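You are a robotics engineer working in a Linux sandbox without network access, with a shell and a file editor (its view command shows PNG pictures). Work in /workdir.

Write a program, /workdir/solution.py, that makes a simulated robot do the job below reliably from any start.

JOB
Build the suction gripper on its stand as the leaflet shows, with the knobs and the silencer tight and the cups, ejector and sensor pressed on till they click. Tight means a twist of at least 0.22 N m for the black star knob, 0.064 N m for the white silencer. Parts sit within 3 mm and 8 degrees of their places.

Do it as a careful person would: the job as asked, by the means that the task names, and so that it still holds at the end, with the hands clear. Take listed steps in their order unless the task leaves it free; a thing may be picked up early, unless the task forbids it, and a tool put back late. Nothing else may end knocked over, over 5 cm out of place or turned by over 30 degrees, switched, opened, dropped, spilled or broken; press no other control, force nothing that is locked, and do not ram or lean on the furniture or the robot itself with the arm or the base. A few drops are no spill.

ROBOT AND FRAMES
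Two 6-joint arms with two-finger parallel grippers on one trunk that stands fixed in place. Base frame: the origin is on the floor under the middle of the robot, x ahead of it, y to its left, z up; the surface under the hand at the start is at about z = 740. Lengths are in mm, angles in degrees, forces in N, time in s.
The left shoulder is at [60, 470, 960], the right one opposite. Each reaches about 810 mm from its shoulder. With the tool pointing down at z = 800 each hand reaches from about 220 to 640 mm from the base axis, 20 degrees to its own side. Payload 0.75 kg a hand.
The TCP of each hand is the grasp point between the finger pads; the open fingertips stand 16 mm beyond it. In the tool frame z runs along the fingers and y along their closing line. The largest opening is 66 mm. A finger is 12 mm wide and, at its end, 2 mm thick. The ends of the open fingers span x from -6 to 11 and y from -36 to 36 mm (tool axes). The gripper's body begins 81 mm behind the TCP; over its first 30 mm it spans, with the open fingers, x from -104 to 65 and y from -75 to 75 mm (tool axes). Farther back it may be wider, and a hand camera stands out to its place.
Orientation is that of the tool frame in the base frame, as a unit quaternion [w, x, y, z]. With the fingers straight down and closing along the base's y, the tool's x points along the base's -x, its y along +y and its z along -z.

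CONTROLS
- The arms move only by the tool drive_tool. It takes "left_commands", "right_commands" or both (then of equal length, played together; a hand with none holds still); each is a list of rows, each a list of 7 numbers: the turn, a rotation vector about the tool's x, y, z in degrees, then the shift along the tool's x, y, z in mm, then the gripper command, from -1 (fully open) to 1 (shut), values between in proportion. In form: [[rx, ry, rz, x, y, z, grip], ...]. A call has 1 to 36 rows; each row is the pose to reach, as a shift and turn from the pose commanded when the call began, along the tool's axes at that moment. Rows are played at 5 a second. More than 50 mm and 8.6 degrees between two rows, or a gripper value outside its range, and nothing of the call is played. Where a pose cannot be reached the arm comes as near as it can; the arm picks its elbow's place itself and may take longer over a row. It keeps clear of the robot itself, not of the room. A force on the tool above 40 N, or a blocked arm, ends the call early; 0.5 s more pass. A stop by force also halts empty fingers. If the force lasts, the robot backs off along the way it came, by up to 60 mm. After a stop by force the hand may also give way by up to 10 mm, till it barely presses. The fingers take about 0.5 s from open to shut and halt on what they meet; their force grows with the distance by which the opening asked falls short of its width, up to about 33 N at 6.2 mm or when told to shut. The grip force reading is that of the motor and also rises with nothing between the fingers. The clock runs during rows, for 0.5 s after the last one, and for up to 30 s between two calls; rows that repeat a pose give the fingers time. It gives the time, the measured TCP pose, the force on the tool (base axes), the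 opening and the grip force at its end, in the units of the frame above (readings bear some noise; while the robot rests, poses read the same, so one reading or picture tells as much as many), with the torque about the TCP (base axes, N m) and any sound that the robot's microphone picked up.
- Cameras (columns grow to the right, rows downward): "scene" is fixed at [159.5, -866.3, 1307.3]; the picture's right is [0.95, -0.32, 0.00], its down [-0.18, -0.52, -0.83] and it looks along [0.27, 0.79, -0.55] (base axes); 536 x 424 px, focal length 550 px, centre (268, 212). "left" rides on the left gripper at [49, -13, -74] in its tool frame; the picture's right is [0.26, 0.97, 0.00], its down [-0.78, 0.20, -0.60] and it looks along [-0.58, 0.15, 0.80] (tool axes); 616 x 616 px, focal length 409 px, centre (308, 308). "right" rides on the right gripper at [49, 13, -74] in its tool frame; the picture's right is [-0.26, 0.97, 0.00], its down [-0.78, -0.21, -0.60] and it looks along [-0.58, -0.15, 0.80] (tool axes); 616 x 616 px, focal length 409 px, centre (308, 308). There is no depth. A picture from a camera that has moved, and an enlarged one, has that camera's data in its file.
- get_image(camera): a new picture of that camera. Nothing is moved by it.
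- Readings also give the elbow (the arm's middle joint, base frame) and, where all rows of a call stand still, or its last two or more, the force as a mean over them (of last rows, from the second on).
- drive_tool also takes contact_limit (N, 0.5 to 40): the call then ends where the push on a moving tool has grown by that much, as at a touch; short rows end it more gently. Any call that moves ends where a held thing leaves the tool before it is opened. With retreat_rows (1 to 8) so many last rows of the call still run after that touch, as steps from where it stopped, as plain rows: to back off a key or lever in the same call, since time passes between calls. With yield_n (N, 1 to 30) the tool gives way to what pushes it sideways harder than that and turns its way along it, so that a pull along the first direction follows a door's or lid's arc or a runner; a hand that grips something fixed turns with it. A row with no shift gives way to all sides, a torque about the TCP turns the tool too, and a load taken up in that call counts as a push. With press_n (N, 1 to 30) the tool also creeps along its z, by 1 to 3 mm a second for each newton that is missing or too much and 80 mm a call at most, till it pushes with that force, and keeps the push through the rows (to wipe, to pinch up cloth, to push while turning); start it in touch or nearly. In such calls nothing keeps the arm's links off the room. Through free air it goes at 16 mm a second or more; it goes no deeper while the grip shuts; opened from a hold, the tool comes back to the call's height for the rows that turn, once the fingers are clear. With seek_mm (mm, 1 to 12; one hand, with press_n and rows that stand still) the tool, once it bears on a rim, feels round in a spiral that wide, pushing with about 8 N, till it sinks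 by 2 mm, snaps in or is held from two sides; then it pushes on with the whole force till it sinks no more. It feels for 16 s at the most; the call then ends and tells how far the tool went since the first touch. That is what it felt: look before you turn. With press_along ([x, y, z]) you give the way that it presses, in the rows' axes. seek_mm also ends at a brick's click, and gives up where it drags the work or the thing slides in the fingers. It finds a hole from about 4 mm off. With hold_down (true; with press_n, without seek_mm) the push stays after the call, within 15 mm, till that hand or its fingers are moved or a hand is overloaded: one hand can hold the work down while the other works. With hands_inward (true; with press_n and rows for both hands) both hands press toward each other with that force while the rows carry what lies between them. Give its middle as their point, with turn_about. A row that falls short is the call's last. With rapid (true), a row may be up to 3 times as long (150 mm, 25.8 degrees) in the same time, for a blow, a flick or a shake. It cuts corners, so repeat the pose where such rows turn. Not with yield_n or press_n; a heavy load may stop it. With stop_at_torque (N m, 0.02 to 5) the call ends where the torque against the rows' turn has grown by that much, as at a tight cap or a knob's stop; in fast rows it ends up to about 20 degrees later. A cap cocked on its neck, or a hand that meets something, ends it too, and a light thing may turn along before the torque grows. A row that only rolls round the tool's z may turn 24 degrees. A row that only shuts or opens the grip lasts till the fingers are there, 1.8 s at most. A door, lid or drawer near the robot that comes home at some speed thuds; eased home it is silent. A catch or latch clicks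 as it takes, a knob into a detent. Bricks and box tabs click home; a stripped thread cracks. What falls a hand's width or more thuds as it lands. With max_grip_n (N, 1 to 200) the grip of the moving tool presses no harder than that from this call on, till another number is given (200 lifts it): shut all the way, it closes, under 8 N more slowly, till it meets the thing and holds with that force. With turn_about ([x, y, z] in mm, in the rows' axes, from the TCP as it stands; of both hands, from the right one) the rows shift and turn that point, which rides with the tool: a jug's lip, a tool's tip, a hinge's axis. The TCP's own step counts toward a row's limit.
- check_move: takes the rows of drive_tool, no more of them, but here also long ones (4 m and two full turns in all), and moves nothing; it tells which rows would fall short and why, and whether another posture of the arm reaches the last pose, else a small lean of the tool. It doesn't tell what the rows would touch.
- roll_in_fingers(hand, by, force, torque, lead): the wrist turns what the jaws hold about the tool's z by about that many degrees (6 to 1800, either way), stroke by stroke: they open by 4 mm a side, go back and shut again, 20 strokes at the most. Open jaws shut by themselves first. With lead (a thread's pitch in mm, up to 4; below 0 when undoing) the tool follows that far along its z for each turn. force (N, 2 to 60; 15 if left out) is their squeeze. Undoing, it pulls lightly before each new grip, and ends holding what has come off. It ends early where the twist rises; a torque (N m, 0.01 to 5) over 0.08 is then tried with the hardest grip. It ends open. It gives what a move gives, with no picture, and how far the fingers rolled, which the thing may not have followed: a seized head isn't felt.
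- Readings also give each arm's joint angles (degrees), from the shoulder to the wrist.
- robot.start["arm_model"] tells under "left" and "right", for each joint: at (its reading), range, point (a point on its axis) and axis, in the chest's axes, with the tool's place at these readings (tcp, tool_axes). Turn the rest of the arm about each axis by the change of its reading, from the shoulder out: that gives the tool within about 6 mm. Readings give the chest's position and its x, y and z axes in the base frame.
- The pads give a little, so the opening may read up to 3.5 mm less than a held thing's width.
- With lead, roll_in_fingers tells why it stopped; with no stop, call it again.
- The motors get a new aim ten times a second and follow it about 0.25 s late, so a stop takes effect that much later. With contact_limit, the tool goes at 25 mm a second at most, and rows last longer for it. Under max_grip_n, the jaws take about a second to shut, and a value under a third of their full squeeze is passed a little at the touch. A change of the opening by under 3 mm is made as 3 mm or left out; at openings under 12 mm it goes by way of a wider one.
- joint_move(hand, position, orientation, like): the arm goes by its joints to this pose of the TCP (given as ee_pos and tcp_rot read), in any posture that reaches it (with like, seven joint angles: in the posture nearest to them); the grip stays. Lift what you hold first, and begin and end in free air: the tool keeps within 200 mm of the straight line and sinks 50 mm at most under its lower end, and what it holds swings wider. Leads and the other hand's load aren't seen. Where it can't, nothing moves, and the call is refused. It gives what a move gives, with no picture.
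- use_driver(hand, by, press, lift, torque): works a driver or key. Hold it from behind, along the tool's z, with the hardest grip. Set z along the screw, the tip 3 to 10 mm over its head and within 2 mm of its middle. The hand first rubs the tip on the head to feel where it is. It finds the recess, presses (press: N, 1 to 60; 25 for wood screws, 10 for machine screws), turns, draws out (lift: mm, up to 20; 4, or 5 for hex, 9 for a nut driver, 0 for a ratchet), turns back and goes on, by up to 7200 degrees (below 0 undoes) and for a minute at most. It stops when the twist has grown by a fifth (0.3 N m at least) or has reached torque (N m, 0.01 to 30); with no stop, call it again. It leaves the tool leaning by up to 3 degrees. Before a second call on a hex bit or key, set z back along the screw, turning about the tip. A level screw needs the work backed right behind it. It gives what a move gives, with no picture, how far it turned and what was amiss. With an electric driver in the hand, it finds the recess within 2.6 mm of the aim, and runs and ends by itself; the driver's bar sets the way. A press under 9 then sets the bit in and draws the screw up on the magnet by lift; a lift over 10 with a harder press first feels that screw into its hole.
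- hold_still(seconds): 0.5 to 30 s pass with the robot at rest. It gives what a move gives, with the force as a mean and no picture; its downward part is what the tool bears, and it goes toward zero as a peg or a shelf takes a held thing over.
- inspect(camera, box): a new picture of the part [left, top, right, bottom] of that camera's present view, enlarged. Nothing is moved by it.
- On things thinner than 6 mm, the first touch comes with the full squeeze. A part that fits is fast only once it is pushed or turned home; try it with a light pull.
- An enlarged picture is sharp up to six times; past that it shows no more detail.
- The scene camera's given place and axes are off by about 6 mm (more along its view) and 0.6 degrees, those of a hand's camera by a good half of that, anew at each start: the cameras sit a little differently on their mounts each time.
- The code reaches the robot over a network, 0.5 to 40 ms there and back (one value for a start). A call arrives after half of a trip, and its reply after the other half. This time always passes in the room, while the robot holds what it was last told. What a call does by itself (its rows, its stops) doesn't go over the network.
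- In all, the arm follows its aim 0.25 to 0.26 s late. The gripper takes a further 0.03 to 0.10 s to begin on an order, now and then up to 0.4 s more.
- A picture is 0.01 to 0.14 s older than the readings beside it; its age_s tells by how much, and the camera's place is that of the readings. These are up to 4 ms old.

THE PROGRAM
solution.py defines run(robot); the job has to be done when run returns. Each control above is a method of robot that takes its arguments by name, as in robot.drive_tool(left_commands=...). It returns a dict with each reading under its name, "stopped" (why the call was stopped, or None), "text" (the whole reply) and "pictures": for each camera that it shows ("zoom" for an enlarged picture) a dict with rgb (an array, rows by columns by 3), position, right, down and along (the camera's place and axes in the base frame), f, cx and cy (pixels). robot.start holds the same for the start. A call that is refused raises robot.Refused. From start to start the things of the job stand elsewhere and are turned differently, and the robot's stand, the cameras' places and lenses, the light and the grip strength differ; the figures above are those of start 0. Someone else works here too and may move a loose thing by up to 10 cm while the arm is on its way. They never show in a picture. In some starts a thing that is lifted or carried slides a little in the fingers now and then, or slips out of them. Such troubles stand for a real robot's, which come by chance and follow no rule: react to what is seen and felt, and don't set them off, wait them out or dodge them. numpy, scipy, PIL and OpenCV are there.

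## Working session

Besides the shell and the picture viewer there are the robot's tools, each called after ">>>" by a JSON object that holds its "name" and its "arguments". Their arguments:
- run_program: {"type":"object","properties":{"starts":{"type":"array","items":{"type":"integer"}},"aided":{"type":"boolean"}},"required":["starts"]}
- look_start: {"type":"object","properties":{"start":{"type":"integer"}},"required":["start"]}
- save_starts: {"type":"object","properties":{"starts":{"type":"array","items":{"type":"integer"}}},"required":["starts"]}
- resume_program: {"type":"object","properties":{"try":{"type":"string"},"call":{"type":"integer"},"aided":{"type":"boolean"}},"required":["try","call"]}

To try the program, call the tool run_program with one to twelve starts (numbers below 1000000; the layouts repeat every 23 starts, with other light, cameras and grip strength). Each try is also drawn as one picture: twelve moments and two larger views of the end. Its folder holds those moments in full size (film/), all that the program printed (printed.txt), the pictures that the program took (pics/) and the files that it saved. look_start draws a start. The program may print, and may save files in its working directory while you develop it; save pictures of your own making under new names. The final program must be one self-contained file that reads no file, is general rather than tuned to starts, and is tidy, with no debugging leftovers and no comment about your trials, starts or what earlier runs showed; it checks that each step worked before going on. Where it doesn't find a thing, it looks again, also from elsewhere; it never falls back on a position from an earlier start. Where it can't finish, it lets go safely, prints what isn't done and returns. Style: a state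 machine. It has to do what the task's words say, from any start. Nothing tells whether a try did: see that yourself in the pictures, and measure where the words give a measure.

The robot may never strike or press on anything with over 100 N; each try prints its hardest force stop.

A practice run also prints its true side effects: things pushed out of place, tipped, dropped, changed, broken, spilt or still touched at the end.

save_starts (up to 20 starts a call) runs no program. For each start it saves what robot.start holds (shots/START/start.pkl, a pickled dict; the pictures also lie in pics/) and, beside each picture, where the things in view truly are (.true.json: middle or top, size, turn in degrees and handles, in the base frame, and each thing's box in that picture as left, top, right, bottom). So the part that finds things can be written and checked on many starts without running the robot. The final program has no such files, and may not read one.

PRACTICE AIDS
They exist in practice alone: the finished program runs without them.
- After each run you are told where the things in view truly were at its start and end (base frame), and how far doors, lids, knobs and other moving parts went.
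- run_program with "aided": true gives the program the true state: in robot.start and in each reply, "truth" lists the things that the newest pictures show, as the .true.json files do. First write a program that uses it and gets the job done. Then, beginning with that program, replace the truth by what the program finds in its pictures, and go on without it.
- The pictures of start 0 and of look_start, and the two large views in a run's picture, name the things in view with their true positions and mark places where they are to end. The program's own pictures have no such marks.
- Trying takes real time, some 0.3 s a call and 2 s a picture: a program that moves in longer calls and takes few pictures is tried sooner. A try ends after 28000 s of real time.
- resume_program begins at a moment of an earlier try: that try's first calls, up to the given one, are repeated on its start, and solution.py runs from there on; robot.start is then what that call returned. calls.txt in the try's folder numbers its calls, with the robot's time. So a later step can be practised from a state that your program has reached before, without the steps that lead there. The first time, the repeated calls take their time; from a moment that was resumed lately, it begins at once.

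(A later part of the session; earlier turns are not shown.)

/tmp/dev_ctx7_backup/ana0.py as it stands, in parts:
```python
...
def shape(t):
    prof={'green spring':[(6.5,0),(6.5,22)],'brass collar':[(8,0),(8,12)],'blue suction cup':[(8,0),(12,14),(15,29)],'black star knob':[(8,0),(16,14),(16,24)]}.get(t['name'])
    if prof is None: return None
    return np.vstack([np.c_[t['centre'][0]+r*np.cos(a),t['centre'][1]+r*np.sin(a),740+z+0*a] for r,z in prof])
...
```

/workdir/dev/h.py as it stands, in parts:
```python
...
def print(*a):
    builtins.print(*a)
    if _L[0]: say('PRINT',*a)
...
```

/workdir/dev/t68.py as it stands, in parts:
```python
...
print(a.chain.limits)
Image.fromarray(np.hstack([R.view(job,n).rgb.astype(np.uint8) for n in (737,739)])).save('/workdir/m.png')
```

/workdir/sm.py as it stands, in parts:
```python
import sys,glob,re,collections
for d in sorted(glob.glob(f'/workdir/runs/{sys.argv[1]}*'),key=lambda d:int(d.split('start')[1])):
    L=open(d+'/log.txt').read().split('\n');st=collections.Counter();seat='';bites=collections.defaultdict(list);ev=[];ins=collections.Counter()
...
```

>>> {"name": "run_program", "arguments": {"starts": [66,67,68,69,70,71,72,73,74,75,76,80], "aided": false}}

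```text
start 66: the program ran to its end; ended at 1918 s after 987 calls; force stops 0; side effects: none; picture: runs/052_start66/film.png
truly, at the start (base frame, mm): green spring middle [555.0, 60.0, 751.0], turned -40.0 degrees; red cross arm middle [445.0, 315.0, 769.0], turned -90.0 degrees; red cross arm middle [386.0, -215.0, 769.0], turned 170.0 degrees; green spring middle [241.0, 381.0, 751.0], turned 102.0 degrees; green spring middle [488.0, -260.0, 751.0], turned 135.0 degrees; brass collar middle [549.0, 236.0, 746.0], turned 19.0 degrees; brass collar middle [622.0, 395.0, 746.0], turned -166.0 degrees; brass collar middle [574.0, -196.0, 746.0], turned 34.0 degrees; green spring middle [272.0, 32.0, 751.0], turned 122.0 degrees; brass collar middle [497.0, -313.0, 746.0], turned -161.0 degrees; blue suction cup middle [299.0, 378.0, 754.0], turned 2.0 degrees; blue suction cup middle [448.0, 447.0, 754.0], turned 42.0 degrees; black star knob middle [551.0, 139.0, 753.0], turned 126.0 degrees; blue suction cup middle [430.0, -335.0, 754.0], turned 162.0 degrees; blue suction cup middle [337.0, -338.0, 754.0], turned 155.0 degrees; grey vacuum ejector middle [525.0, 407.0, 751.0], turned -45.0 degrees
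truly, at the end (base frame, mm): green spring middle [335.0, -31.0, 813.0], turned -41.0 degrees; red cross arm middle [398.0, 191.0, 819.0], turned -89.0 degrees; red cross arm middle [401.0, -30.0, 819.0], turned 91.0 degrees; green spring middle [332.0, 190.0, 813.0], turned 88.0 degrees; green spring middle [467.0, -30.0, 813.0], turned -174.0 degrees; brass collar middle [332.0, 190.0, 830.0], turned 20.0 degrees; brass collar middle [464.0, 192.0, 830.0], turned 160.0 degrees; brass collar middle [467.0, -29.0, 830.0], turned 66.0 degrees; green spring middle [464.0, 192.0, 813.0], turned -35.0 degrees; brass collar middle [335.0, -31.0, 830.0], turned -81.0 degrees; blue suction cup middle [464.0, 192.0, 851.0], turned -27.0 degrees; blue suction cup middle [332.0, 190.0, 851.0], turned -1.0 degrees; black star knob middle [399.0, 190.0, 815.0], turned 82.0 degrees; blue suction cup middle [467.0, -29.0, 851.0], turned -136.0 degrees; blue suction cup middle [335.0, -30.0, 851.0], turned -176.0 degrees; grey vacuum ejector middle [400.0, 108.0, 808.0], turned -89.0 degrees
first left spring, align: the hand does not settle over the seat
first left spring, align: the hand does not settle over the seat
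first left spring, insert: the part does not go down
The suction gripper is built.

start 67: the program ran to its end; ended at 1805 s after 906 calls; force stops 0; side effects: none; picture: runs/052_start67/film.png
truly, at the start (base frame, mm): green spring middle [513.0, -83.0, 751.0], turned -138.0 degrees; red cross arm middle [344.0, 253.0, 769.0], turned 90.0 degrees; red cross arm middle [312.0, -166.0, 769.0], turned -89.0 degrees; green spring middle [536.0, 80.0, 751.0], turned 163.0 degrees; green spring middle [220.0, -296.0, 751.0], turned 111.0 degrees; brass collar middle [542.0, 254.0, 746.0], turned -170.0 degrees; brass collar middle [485.0, 160.0, 746.0], turned 91.0 degrees; brass collar middle [493.0, -136.0, 746.0], turned 30.0 degrees; green spring middle [280.0, -229.0, 751.0], turned -159.0 degrees; brass collar middle [489.0, -221.0, 746.0], turned 92.0 degrees; blue suction cup middle [393.0, 330.0, 754.0], turned 122.0 degrees; blue suction cup middle [319.0, 377.0, 754.0], turned -35.0 degrees; black star knob middle [494.0, 327.0, 753.0], turned -133.0 degrees; blue suction cup middle [556.0, -182.0, 754.0], turned 40.0 degrees; blue suction cup middle [449.0, -204.0, 754.0], turned -177.0 degrees; grey vacuum ejector middle [485.0, -2.0, 751.0], turned 86.0 degrees
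truly, at the end (base frame, mm): green spring middle [415.0, -79.0, 813.0], turned -138.0 degrees; red cross arm middle [350.0, 141.0, 819.0], turned 90.0 degrees; red cross arm middle [350.0, -79.0, 819.0], turned 90.0 degrees; green spring middle [283.0, 141.0, 813.0], turned -51.0 degrees; brass collar middle [283.0, 141.0, 830.0], turned 94.0 degrees; brass collar middle [415.0, -79.0, 830.0], turned 85.0 degrees; green spring middle [284.0, -78.0, 813.0], turned -143.0 degrees; brass collar middle [283.0, -79.0, 830.0], turned 129.0 degrees; blue suction cup middle [416.0, 141.0, 851.0], turned 91.0 degrees; blue suction cup middle [284.0, 141.0, 851.0], turned -80.0 degrees; black star knob middle [349.0, 141.0, 815.0], turned 172.0 degrees; blue suction cup middle [416.0, -79.0, 851.0], turned 54.0 degrees; blue suction cup middle [284.0, -79.0, 851.0], turned -145.0 degrees; grey vacuum ejector middle [349.0, 59.0, 808.0], turned 90.0 degrees; black star knob middle [349.0, -79.0, 815.0], turned -176.0 degrees; white silencer middle [349.0, 59.0, 833.0], turned 57.0 degrees
second left collar, grasp: the part is not where it was
The suction gripper is built.

start 68: the program ran to its end; ended at 1883 s after 959 calls; force stops 0; side effects: none; picture: runs/052_start68/film.png
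truly, at the start (base frame, mm): green spring middle [287.0, 403.0, 751.0], turned 82.0 degrees; red cross arm middle [364.0, 212.0, 769.0], turned 102.0 degrees; red cross arm middle [571.0, -495.0, 769.0], turned 89.0 degrees; green spring middle [600.0, 290.0, 751.0], turned 93.0 degrees; green spring middle [271.0, 26.0, 751.0], turned 25.0 degrees; brass collar middle [545.0, -73.0, 746.0], turned 8.0 degrees; brass collar middle [502.0, 259.0, 746.0], turned 158.0 degrees; brass collar middle [378.0, -322.0, 746.0], turned -106.0 degrees; green spring middle [461.0, -306.0, 751.0], turned 151.0 degrees; brass collar middle [535.0, -307.0, 746.0], turned 38.0 degrees; blue suction cup middle [472.0, 400.0, 754.0], turned 139.0 degrees; blue suction cup middle [542.0, 153.0, 754.0], turned -133.0 degrees; black star knob middle [564.0, -194.0, 753.0], turned 110.0 degrees; blue suction cup middle [385.0, -225.0, 754.0], turned 35.0 degrees; blue suction cup middle [297.0, -167.0, 754.0], turned -109.0 degrees; grey vacuum ejector middle [469.0, 309.0, 751.0], turned -6.0 degrees
truly, at the end (base frame, mm): green spring middle [334.0, 91.0, 813.0], turned 38.0 degrees; red cross arm middle [400.0, 90.0, 819.0], turned 90.0 degrees; red cross arm middle [401.0, -129.0, 819.0], turned 90.0 degrees; green spring middle [466.0, 90.0, 813.0], turned 65.0 degrees; green spring middle [466.0, -129.0, 813.0], turned -32.0 degrees; brass collar middle [334.0, 90.0, 830.0], turned -6.0 degrees; brass collar middle [465.0, 90.0, 830.0], turned 128.0 degrees; brass collar middle [335.0, -129.0, 830.0], turned -76.0 degrees; green spring middle [335.0, -130.0, 813.0], turned -175.0 degrees; brass collar middle [466.0, -129.0, 830.0], turned 68.0 degrees; blue suction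 cup middle [334.0, 90.0, 851.0], turned 95.0 degrees; blue suction cup middle [466.0, 91.0, 851.0], turned -132.0 degrees; black star knob middle [401.0, -129.0, 815.0], turned 91.0 degrees; blue suction cup middle [335.0, -129.0, 851.0], turned 52.0 degrees; blue suction cup middle [467.0, -129.0, 851.0], turned -48.0 degrees; grey vacuum ejector middle [400.0, 9.0, 808.0], turned -89.0 degrees
The suction gripper is built.

start 69: the program ran to its end; ended at 2006 s after 1033 calls; force stops 0; side effects: none; picture: runs/052_start69/film.png
truly, at the start (base frame, mm): green spring middle [282.0, 51.0, 751.0], turned 8.0 degrees; red cross arm middle [293.0, 291.0, 769.0], turned 178.0 degrees; red cross arm middle [439.0, -327.0, 769.0], turned 88.0 degrees; green spring middle [383.0, 207.0, 751.0], turned 109.0 degrees; green spring middle [352.0, -380.0, 751.0], turned -180.0 degrees; brass collar middle [672.0, 312.0, 746.0], turned -124.0 degrees; brass collar middle [404.0, 397.0, 746.0], turned -12.0 degrees; brass collar middle [458.0, -387.0, 746.0], turned -145.0 degrees; green spring middle [515.0, -47.0, 751.0], turned -8.0 degrees; brass collar middle [618.0, -192.0, 746.0], turned 17.0 degrees; blue suction cup middle [454.0, 236.0, 754.0], turned -178.0 degrees; blue suction cup middle [556.0, 267.0, 754.0], turned 123.0 degrees; black star knob middle [454.0, 178.0, 753.0], turned 115.0 degrees; blue suction cup middle [335.0, -439.0, 754.0], turned 33.0 degrees; blue suction cup middle [280.0, -285.0, 754.0], turned 65.0 degrees; grey vacuum ejector middle [536.0, 193.0, 751.0], turned -45.0 degrees
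truly, at the end (base frame, mm): red cross arm middle [401.0, 89.0, 819.0], turned -90.0 degrees; red cross arm middle [399.0, -131.0, 819.0], turned 90.0 degrees; green spring middle [467.0, 89.0, 813.0], turned 111.0 degrees; green spring middle [333.0, -131.0, 813.0], turned -162.0 degrees; brass collar middle [467.0, 89.0, 830.0], turned -170.0 degrees; brass collar middle [333.0, -131.0, 830.0], turned -141.0 degrees; green spring middle [465.0, -131.0, 813.0], turned 8.0 degrees; brass collar middle [465.0, -131.0, 830.0], turned 19.0 degrees; blue suction cup middle [467.0, 89.0, 851.0], turned 94.0 degrees; black star knob middle [400.0, 90.0, 815.0], turned 126.0 degrees; blue suction cup middle [333.0, -131.0, 851.0], turned 67.0 degrees; blue suction cup middle [465.0, -131.0, 851.0], turned 67.0 degrees; grey vacuum ejector middle [400.0, 8.0, 808.0], turned -90.0 degrees; black star knob middle [400.0, -130.0, 815.0], turned -127.0 degrees; white silencer middle [400.0, 8.0, 833.0], turned -58.0 degrees; part sensor middle [400.0, -66.0, 812.0], turned 1.0 degrees
second right collar, grasp: the part is not where it was
The suction gripper is built.

start 70: the program ran to its end; ended at 2100 s after 1014 calls; force stops 0; side effects: none; picture: runs/052_start70/film.png
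truly, at the start (base frame, mm): green spring middle [285.0, 169.0, 751.0], turned 162.0 degrees; red cross arm middle [453.0, 234.0, 769.0], turned -84.0 degrees; red cross arm middle [673.0, -339.0, 769.0], turned 19.0 degrees; green spring middle [435.0, 315.0, 751.0], turned -99.0 degrees; green spring middle [531.0, -185.0, 751.0], turned -34.0 degrees; brass collar middle [580.0, 102.0, 746.0], turned 146.0 degrees; brass collar middle [641.0, 405.0, 746.0], turned 83.0 degrees; brass collar middle [603.0, -423.0, 746.0], turned 96.0 degrees; green spring middle [608.0, 141.0, 751.0], turned 137.0 degrees; brass collar middle [513.0, -225.0, 746.0], turned 118.0 degrees; blue suction cup middle [476.0, 393.0, 754.0], turned -14.0 degrees; blue suction cup middle [450.0, 510.0, 754.0], turned -72.0 degrees; black star knob middle [597.0, 201.0, 753.0], turned 153.0 degrees; blue suction cup middle [327.0, -391.0, 754.0], turned 128.0 degrees; blue suction cup middle [351.0, -70.0, 754.0], turned 63.0 degrees; grey vacuum ejector middle [635.0, 271.0, 751.0], turned -78.0 degrees
truly, at the end (base frame, mm): green spring middle [516.0, 141.0, 813.0], turned 162.0 degrees; red cross arm middle [451.0, 141.0, 819.0], turned -90.0 degrees; red cross arm middle [451.0, -79.0, 819.0], turned -90.0 degrees; green spring middle [384.0, 140.0, 813.0], turned -112.0 degrees; green spring middle [517.0, -79.0, 813.0], turned -19.0 degrees; brass collar middle [516.0, 141.0, 830.0], turned 49.0 degrees; blue suction cup middle [517.0, 141.0, 851.0], turned -43.0 degrees; blue suction cup middle [385.0, 140.0, 851.0], turned -120.0 degrees; black star knob middle [450.0, 141.0, 815.0], turned 110.0 degrees; blue suction cup middle [385.0, -79.0, 851.0], turned 157.0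 degrees; blue suction cup middle [517.0, -78.0, 851.0], turned 110.0 degrees; grey vacuum ejector middle [450.0, 59.0, 808.0], turned 90.0 degrees; black star knob middle [450.0, -79.0, 815.0], turned -113.0 degrees; white silencer middle [450.0, 59.0, 833.0], turned -56.0 degrees; part sensor middle [450.0, -15.0, 812.0], turned 144.0 degrees
second right spring, grasp: the hand does not settle over the part
second left collar, approach: no grasp is within reach
The suction gripper is built.

start 71: the program ran to its end; ended at 1795 s after 881 calls; force stops 0; side effects: none; picture: runs/052_start71/film.png
truly, at the start (base frame, mm): green spring middle [655.0, 272.0, 751.0], turned 45.0 degrees; red cross arm middle [343.0, 447.0, 769.0], turned 51.0 degrees; red cross arm middle [422.0, -315.0, 769.0], turned 105.0 degrees; green spring middle [504.0, 24.0, 751.0], turned 21.0 degrees; green spring middle [408.0, -237.0, 751.0], turned -17.0 degrees; brass collar middle [275.0, 50.0, 746.0], turned -113.0 degrees; brass collar middle [557.0, -70.0, 746.0], turned -136.0 degrees; brass collar middle [350.0, -377.0, 746.0], turned -39.0 degrees; green spring middle [336.0, -255.0, 751.0], turned 154.0 degrees; brass collar middle [514.0, -63.0, 746.0], turned 119.0 degrees; blue suction cup middle [465.0, 255.0, 754.0], turned 141.0 degrees; blue suction cup middle [245.0, 281.0, 754.0], turned 40.0 degrees; black star knob middle [523.0, 78.0, 753.0], turned 154.0 degrees; blue suction cup middle [572.0, -210.0, 754.0], turned -27.0 degrees; blue suction cup middle [474.0, -423.0, 754.0], turned -178.0 degrees; grey vacuum ejector middle [560.0, 241.0, 751.0], turned 130.0 degrees
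truly, at the end (base frame, mm): green spring middle [466.0, 90.0, 813.0], turned 18.0 degrees; red cross arm middle [401.0, 91.0, 819.0], turned 90.0 degrees; red cross arm middle [399.0, -129.0, 819.0], turned 90.0 degrees; green spring middle [334.0, 91.0, 813.0], turned -8.0 degrees; green spring middle [465.0, -130.0, 813.0], turned 12.0 degrees; brass collar middle [466.0, 90.0, 830.0], turned -144.0 degrees; brass collar middle [334.0, 91.0, 830.0], turned -154.0 degrees; brass collar middle [465.0, -130.0, 830.0], turned -8.0 degrees; green spring middle [334.0, -130.0, 813.0], turned 155.0 degrees; brass collar middle [333.0, -129.0, 830.0], turned -30.0 degrees; blue suction cup middle [467.0, 91.0, 851.0], turned 132.0 degrees; blue suction cup middle [335.0, 91.0, 851.0], turned 11.0 degrees; black star knob middle [400.0, 91.0, 815.0], turned -84.0 degrees; blue suction cup middle [465.0, -130.0, 851.0], turned -10.0 degrees; blue suction cup middle [333.0, -129.0, 851.0], turned -134.0 degrees; grey vacuum ejector middle [400.0, 9.0, 808.0], turned -91.0 degrees
sensor, grasp: the part is not where it was
The suction gripper is built.

start 72: the program ran to its end; ended at 1862 s after 948 calls; force stops 1, the hardest at 40 N; side effects: none; picture: runs/052_start72/film.png
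truly, at the start (base frame, mm): green spring middle [593.0, 228.0, 751.0], turned 89.0 degrees; red cross arm middle [591.0, 346.0, 769.0], turned 147.0 degrees; red cross arm middle [411.0, -525.0, 769.0], turned -152.0 degrees; green spring middle [525.0, 46.0, 751.0], turned -28.0 degrees; brass collar middle [423.0, 355.0, 746.0], turned -88.0 degrees; brass collar middle [368.0, 349.0, 746.0], turned -175.0 degrees; brass collar middle [477.0, -311.0, 746.0], turned 81.0 degrees; green spring middle [263.0, -196.0, 751.0], turned 165.0 degrees; brass collar middle [250.0, -117.0, 746.0], turned 63.0 degrees; blue suction cup middle [581.0, -35.0, 754.0], turned -156.0 degrees; blue suction cup middle [484.0, 388.0, 754.0], turned -160.0 degrees; black star knob middle [577.0, 99.0, 753.0], turned -119.0 degrees; blue suction cup middle [515.0, -156.0, 754.0], turned 140.0 degrees; blue suction cup middle [318.0, -309.0, 754.0], turned -168.0 degrees; grey vacuum ejector middle [386.0, 230.0, 751.0], turned -83.0 degrees; black star knob middle [414.0, -285.0, 753.0], turned 109.0 degrees
truly, at the end (base frame, mm): red cross arm middle [400.0, 89.0, 819.0], turned 89.0 degrees; red cross arm middle [400.0, -131.0, 819.0], turned -90.0 degrees; green spring middle [465.0, -131.0, 813.0], turned 129.0 degrees; green spring middle [333.0, 90.0, 813.0], turned 95.0 degrees; brass collar middle [334.0, 90.0, 830.0], turned -112.0 degrees; brass collar middle [466.0, -131.0, 830.0], turned 110.0 degrees; blue suction cup middle [334.0, 90.0, 851.0], turned -35.0 degrees; blue suction cup middle [466.0, 88.0, 851.0], turned 166.0 degrees; black star knob middle [399.0, 89.0, 815.0], turned -157.0 degrees; blue suction cup middle [334.0, -130.0, 851.0], turned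 47.0 degrees; blue suction cup middle [466.0, -131.0, 851.0], turned -155.0 degrees; grey vacuum ejector middle [399.0, 7.0, 808.0], turned 89.0 degrees; black star knob middle [399.0, -131.0, 815.0], turned 112.0 degrees; white silencer middle [399.0, 7.0, 833.0], turned 102.0 degrees; part sensor middle [399.0, -67.0, 812.0], turned 48.0 degrees
The suction gripper is built.

start 73: the program ran to its end; ended at 2066 s after 998 calls; force stops 0; side effects: none; picture: runs/052_start73/film.png
truly, at the start (base frame, mm): green spring middle [490.0, 25.0, 751.0], turned 123.0 degrees; red cross arm middle [421.0, 346.0, 769.0], turned -90.0 degrees; red cross arm middle [364.0, -174.0, 769.0], turned 179.0 degrees; green spring middle [479.0, 63.0, 751.0], turned 81.0 degrees; green spring middle [565.0, -83.0, 751.0], turned -137.0 degrees; brass collar middle [232.0, 317.0, 746.0], turned 30.0 degrees; brass collar middle [523.0, 248.0, 746.0], turned 18.0 degrees; brass collar middle [204.0, -213.0, 746.0], turned 76.0 degrees; green spring middle [536.0, -162.0, 751.0], turned 37.0 degrees; brass collar middle [584.0, -266.0, 746.0], turned -134.0 degrees; blue suction cup middle [469.0, 557.0, 754.0], turned 62.0 degrees; blue suction cup middle [461.0, 472.0, 754.0], turned -125.0 degrees; black star knob middle [497.0, 176.0, 753.0], turned 13.0 degrees; blue suction cup middle [249.0, 21.0, 754.0], turned 99.0 degrees; blue suction cup middle [258.0, -121.0, 754.0], turned -64.0 degrees; grey vacuum ejector middle [338.0, 460.0, 751.0], turned -166.0 degrees
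truly, at the end (base frame, mm): green spring middle [416.0, 240.0, 813.0], turned -55.0 degrees; red cross arm middle [350.0, 240.0, 819.0], turned -90.0 degrees; red cross arm middle [349.0, 20.0, 819.0], turned -91.0 degrees; green spring middle [283.0, 241.0, 813.0], turned 77.0 degrees; green spring middle [415.0, 19.0, 813.0], turned -100.0 degrees; brass collar middle [416.0, 239.0, 830.0], turned 12.0 degrees; brass collar middle [284.0, 241.0, 830.0], turned 19.0 degrees; brass collar middle [415.0, 19.0, 830.0], turned -99.0 degrees; green spring middle [283.0, 20.0, 813.0], turned 82.0 degrees; brass collar middle [283.0, 20.0, 830.0], turned -110.0 degrees; blue suction cup middle [284.0, 241.0, 851.0], turned 4.0 degrees; blue suction cup middle [415.0, 19.0, 851.0], turned 127.0 degrees; black star knob middle [350.0, 240.0, 815.0], turned -28.0 degrees; blue suction cup middle [416.0, 240.0, 851.0], turned 55.0 degrees; blue suction cup middle [283.0, 21.0, 851.0], turned -48.0 degrees; grey vacuum ejector middle [350.0, 158.0, 808.0], turned -90.0 degrees
right cross arm, grasp: the part does not lift
The suction gripper is built.

start 74: the program ran to its end; ended at 1736 s after 879 calls; force stops 0; side effects: none; picture: runs/052_start74/film.png
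truly, at the start (base frame, mm): green spring middle [555.0, 289.0, 751.0], turned -157.0 degrees; red cross arm middle [445.0, 372.0, 769.0], turned -92.0 degrees; red cross arm middle [286.0, -95.0, 769.0], turned -71.0 degrees; green spring middle [403.0, 485.0, 751.0], turned 127.0 degrees; green spring middle [481.0, 304.0, 751.0], turned 20.0 degrees; brass collar middle [542.0, 236.0, 746.0], turned -8.0 degrees; brass collar middle [457.0, 463.0, 746.0], turned 126.0 degrees; brass collar middle [481.0, -137.0, 746.0], turned -145.0 degrees; green spring middle [485.0, -332.0, 751.0], turned 38.0 degrees; blue suction cup middle [380.0, 534.0, 754.0], turned 81.0 degrees; blue suction cup middle [497.0, 523.0, 754.0], turned 116.0 degrees; black star knob middle [529.0, -14.0, 753.0], turned 141.0 degrees; blue suction cup middle [350.0, -355.0, 754.0], turned 39.0 degrees; blue suction cup middle [276.0, -254.0, 754.0], turned 169.0 degrees; grey vacuum ejector middle [286.0, 544.0, 751.0], turned -3.0 degrees; black star knob middle [501.0, 161.0, 753.0], turned 38.0 degrees
truly, at the end (base frame, mm): green spring middle [415.0, 241.0, 813.0], turned -171.0 degrees; red cross arm middle [350.0, 241.0, 819.0], turned -90.0 degrees; red cross arm middle [349.0, 21.0, 819.0], turned -91.0 degrees; brass collar middle [415.0, 241.0, 830.0], turned 82.0 degrees; green spring middle [283.0, 21.0, 813.0], turned 81.0 degrees; blue suction cup middle [416.0, 241.0, 851.0], turned 18.0 degrees; blue suction cup middle [284.0, 242.0, 851.0], turned 71.0 degrees; black star knob middle [349.0, 21.0, 815.0], turned 136.0 degrees; blue suction cup middle [415.0, 20.0, 851.0], turned 138.0 degrees; blue suction cup middle [283.0, 21.0, 851.0], turned -174.0 degrees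; grey vacuum ejector middle [349.0, 159.0, 808.0], turned -90.0 degrees; black star knob middle [350.0, 241.0, 815.0], turned 3.0 degrees; white silencer middle [349.0, 159.0, 833.0], turned 77.0 degrees; part sensor middle [349.0, 85.0, 812.0], turned -58.0 degrees
The suction gripper is built.

start 75: the program ran to its end; ended at 1978 s after 977 calls; force stops 0; side effects: none; picture: runs/052_start75/film.png
truly, at the start (base frame, mm): green spring middle [508.0, 201.0, 751.0], turned -168.0 degrees; red cross arm middle [594.0, 309.0, 769.0], turned -171.0 degrees; red cross arm middle [449.0, -273.0, 769.0], turned 94.0 degrees; green spring middle [474.0, 237.0, 751.0], turned -32.0 degrees; green spring middle [400.0, -224.0, 751.0], turned 144.0 degrees; brass collar middle [381.0, 257.0, 746.0], turned -58.0 degrees; brass collar middle [417.0, 262.0, 746.0], turned 98.0 degrees; brass collar middle [486.0, -97.0, 746.0], turned -135.0 degrees; green spring middle [469.0, -394.0, 751.0], turned 128.0 degrees; brass collar middle [451.0, -336.0, 746.0], turned 85.0 degrees; blue suction cup middle [316.0, 432.0, 754.0], turned 108.0 degrees; blue suction cup middle [250.0, 184.0, 754.0], turned 104.0 degrees; black star knob middle [496.0, -18.0, 753.0], turned 166.0 degrees; blue suction cup middle [514.0, -337.0, 754.0], turned -39.0 degrees; grey vacuum ejector middle [348.0, 324.0, 751.0], turned -129.0 degrees; black star knob middle [452.0, 74.0, 753.0], turned 116.0 degrees
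truly, at the end (base frame, mm): red cross arm middle [348.0, 140.0, 819.0], turned 90.0 degrees; red cross arm middle [349.0, -79.0, 819.0], turned 90.0 degrees; green spring middle [414.0, 140.0, 813.0], turned -46.0 degrees; brass collar middle [414.0, 141.0, 830.0], turned 82.0 degrees; blue suction cup middle [282.0, 140.0, 851.0], turned 46.0 degrees; blue suction cup middle [414.0, 141.0, 851.0], turned 89.0 degrees; black star knob middle [349.0, -79.0, 815.0], turned 92.0 degrees; blue suction cup middle [415.0, -80.0, 851.0], turned 174.0 degrees; blue suction cup middle [283.0, -79.0, 851.0], turned -7.0 degrees; grey vacuum ejector middle [349.0, 59.0, 808.0], turned 90.0 degrees; black star knob middle [349.0, 141.0, 815.0], turned 66.0 degrees; white silencer middle [349.0, 59.0, 833.0], turned -27.0 degrees; part sensor middle [349.0, -15.0, 812.0], turned 75.0 degrees
right cross arm, align: the hand does not settle over the seat
right cross arm, approach: the part is not where it was
right cross arm, check_spot: the part is not where it was put
The suction gripper is built.

start 76: the program ran to its end; ended at 1781 s after 905 calls; force stops 0; side effects: none; picture: runs/052_start76/film.png
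truly, at the start (base frame, mm): green spring middle [499.0, 30.0, 751.0], turned 140.0 degrees; red cross arm middle [410.0, 279.0, 769.0], turned 81.0 degrees; red cross arm middle [272.0, -463.0, 769.0], turned -83.0 degrees; green spring middle [429.0, -210.0, 751.0], turned -35.0 degrees; green spring middle [502.0, 78.0, 751.0], turned 63.0 degrees; brass collar middle [241.0, 345.0, 746.0], turned 37.0 degrees; brass collar middle [291.0, 365.0, 746.0], turned -3.0 degrees; brass collar middle [289.0, -256.0, 746.0], turned -132.0 degrees; green spring middle [489.0, -245.0, 751.0], turned 105.0 degrees; brass collar middle [289.0, -202.0, 746.0], turned 117.0 degrees; blue suction cup middle [250.0, 176.0, 754.0], turned -7.0 degrees; blue suction cup middle [549.0, 294.0, 754.0], turned 75.0 degrees; black star knob middle [540.0, 160.0, 753.0], turned 139.0 degrees; blue suction cup middle [562.0, -229.0, 754.0], turned 117.0 degrees; blue suction cup middle [410.0, -385.0, 754.0], turned 139.0 degrees; grey vacuum ejector middle [494.0, 353.0, 751.0], turned -7.0 degrees
truly, at the end (base frame, mm): red cross arm middle [351.0, 141.0, 819.0], turned 90.0 degrees; red cross arm middle [349.0, -80.0, 819.0], turned -90.0 degrees; green spring middle [283.0, -80.0, 813.0], turned -4.0 degrees; green spring middle [285.0, 141.0, 813.0], turned 54.0 degrees; brass collar middle [416.0, 141.0, 830.0], turned 22.0 degrees; brass collar middle [285.0, 141.0, 830.0], turned -38.0 degrees; brass collar middle [284.0, -80.0, 830.0], turned -116.0 degrees; green spring middle [415.0, -80.0, 813.0], turned 114.0 degrees; brass collar middle [415.0, -80.0, 830.0], turned 114.0 degrees; blue suction cup middle [285.0, 141.0, 851.0], turned -23.0 degrees; blue suction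 cup middle [417.0, 141.0, 851.0], turned 77.0 degrees; black star knob middle [350.0, 140.0, 815.0], turned 110.0 degrees; blue suction cup middle [415.0, -80.0, 851.0], turned 133.0 degrees; blue suction cup middle [283.0, -80.0, 851.0], turned -174.0 degrees; grey vacuum ejector middle [350.0, 58.0, 808.0], turned 90.0 degrees; black star knob middle [349.0, -80.0, 815.0], turned -26.0 degrees
The suction gripper is built.

start 80: the program ran to its end; ended at 1758 s after 888 calls; force stops 0; side effects: none; picture: runs/052_start80/film.png
truly, at the start (base frame, mm): green spring middle [496.0, 4.0, 751.0], turned -93.0 degrees; red cross arm middle [393.0, 444.0, 769.0], turned 160.0 degrees; red cross arm middle [410.0, -142.0, 769.0], turned 95.0 degrees; green spring middle [469.0, 328.0, 751.0], turned 158.0 degrees; green spring middle [502.0, 148.0, 751.0], turned 3.0 degrees; brass collar middle [538.0, 311.0, 746.0], turned 92.0 degrees; brass collar middle [678.0, 285.0, 746.0], turned 52.0 degrees; brass collar middle [244.0, 25.0, 746.0], turned -87.0 degrees; green spring middle [403.0, -337.0, 751.0], turned 142.0 degrees; brass collar middle [455.0, -208.0, 746.0], turned -84.0 degrees; blue suction cup middle [527.0, 588.0, 754.0], turned 100.0 degrees; blue suction cup middle [285.0, 379.0, 754.0], turned 14.0 degrees; black star knob middle [487.0, 222.0, 753.0], turned -138.0 degrees; blue suction cup middle [261.0, -180.0, 754.0], turned 74.0 degrees; blue suction cup middle [458.0, -277.0, 754.0], turned -57.0 degrees; grey vacuum ejector middle [522.0, 439.0, 751.0], turned -16.0 degrees
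truly, at the end (base frame, mm): green spring middle [415.0, 21.0, 813.0], turned -138.0 degrees; red cross arm middle [351.0, 241.0, 819.0], turned 90.0 degrees; red cross arm middle [350.0, 21.0, 819.0], turned 90.0 degrees; green spring middle [285.0, 241.0, 813.0], turned -11.0 degrees; brass collar middle [416.0, 21.0, 830.0], turned -5.0 degrees; brass collar middle [285.0, 241.0, 830.0], turned -133.0 degrees; blue suction cup middle [417.0, 240.0, 851.0], turned 39.0 degrees; blue suction cup middle [285.0, 241.0, 851.0], turned -17.0 degrees; black star knob middle [351.0, 241.0, 815.0], turned -145.0 degrees; blue suction cup middle [284.0, 21.0, 851.0], turned 73.0 degrees; blue suction cup middle [416.0, 20.0, 851.0], turned -12.0 degrees; grey vacuum ejector middle [350.0, 159.0, 808.0], turned 90.0 degrees; black star knob middle [349.0, 21.0, 815.0], turned -73.0 degrees; white silencer middle [350.0, 159.0, 833.0], turned -102.0 degrees; part sensor middle [350.0, 85.0, 812.0], turned -80.0 degrees
The suction gripper is built.
```

```bash
cd /workdir; cat > endm.py <<'E'
"""endm.py RUN -> m.png: the last film frame of each try, cropped round the red arms"""
import sys,glob,cv2,numpy as np
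from PIL import Image
ims=[]
for d in sorted(glob.glob(f'/workdir/runs/{sys.argv[1]}*'),key=lambda d:int(d.split('start')[1])):
    im=np.array(Image.open(sorted(glob.glob(d+'/film/*.png'))[-1]).convert('RGB')).astype(int)
    r=np.uint8((im[...,0]>1.9*im[...,1])&(im[...,0]>1.9*im[...,2])&(im[...,0]>70));r=cv2.morphologyEx(r,cv2.MORPH_OPEN,np.ones((3,3)))
    n,l,st,c=cv2.connectedComponentsWithStats(r);k=1+np.argsort(-st[1:,4])[:4];k=k[st[k,4]>0.3*st[k[0],4]];x,y=np.int32((c[k].min(0)+c[k].max(0))/2)
    h=im.shape[0]*90//424;p=np.pad(im,((h,h),(h,h),(0,0)))[y:y+2*h,x:x+2*h]
    p=cv2.resize(np.uint8(p),(380,380),interpolation=cv2.INTER_CUBIC);cv2.putText(p,d.split('start')[1],(4,18),0,.6,(255,255,0),2);ims.append(p)
print(im.shape)
ims+=[0*ims[0]]*(-len(ims)%4)
Image.fromarray(np.vstack([np.hstack(ims[i:i+4]) for i in range(0,len(ims),4)])).save('/workdir/m.png')
E
python3 endm.py 052
```

```text
(400, 640, 3)
```

View /workdir/m.png

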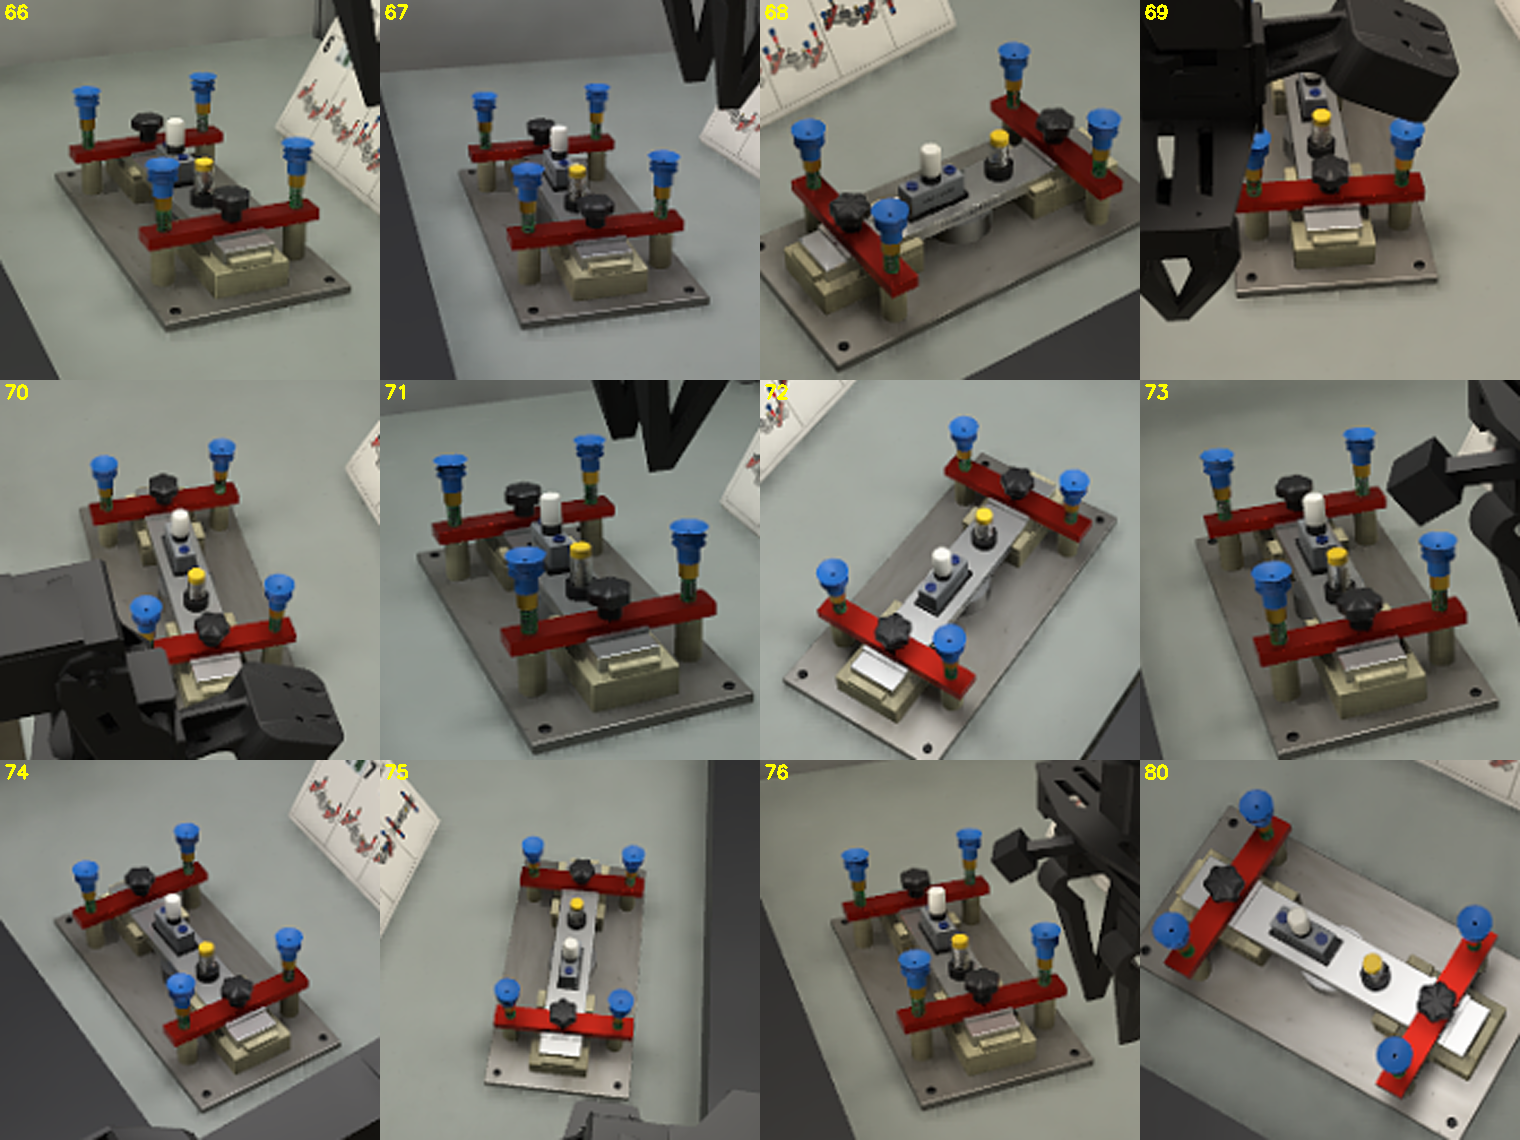

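```bash
cd /workdir; python3 - <<'E'
import glob,cv2,numpy as np
from PIL import Image
def pics(r): return sorted(glob.glob(f'runs/052_start{r}/pics/*.png'),key=lambda f:int(f.split('/')[-1].split('_')[0]))
def tile(f,t):
    im=cv2.resize(np.array(Image.open(f).convert('RGB')),(300,300),interpolation=cv2.INTER_AREA);cv2.putText(im,t+' '+f.split('/')[-1][:-4],(3,14),0,.5,(255,255,0),1,cv2.LINE_AA);return im
p=pics(69);ims=[tile(f,'69') for f in (p[-1],p[-10],p[-18])]
ims+=[cv2.resize(np.array(Image.open('runs/052_start69/film.png').convert('RGB'))[600:,x:x+640],(300,300),interpolation=cv2.INTER_AREA) for x in (0,640)]
p=pics(75);print(len(p));ims+=[tile(f,'75') for f in p[38:68:2]]
Image.fromarray(np.vstack([np.hstack(ims[i:i+5]) for i in range(0,20,5)])).save('m.png')
E
```

```text
193
```

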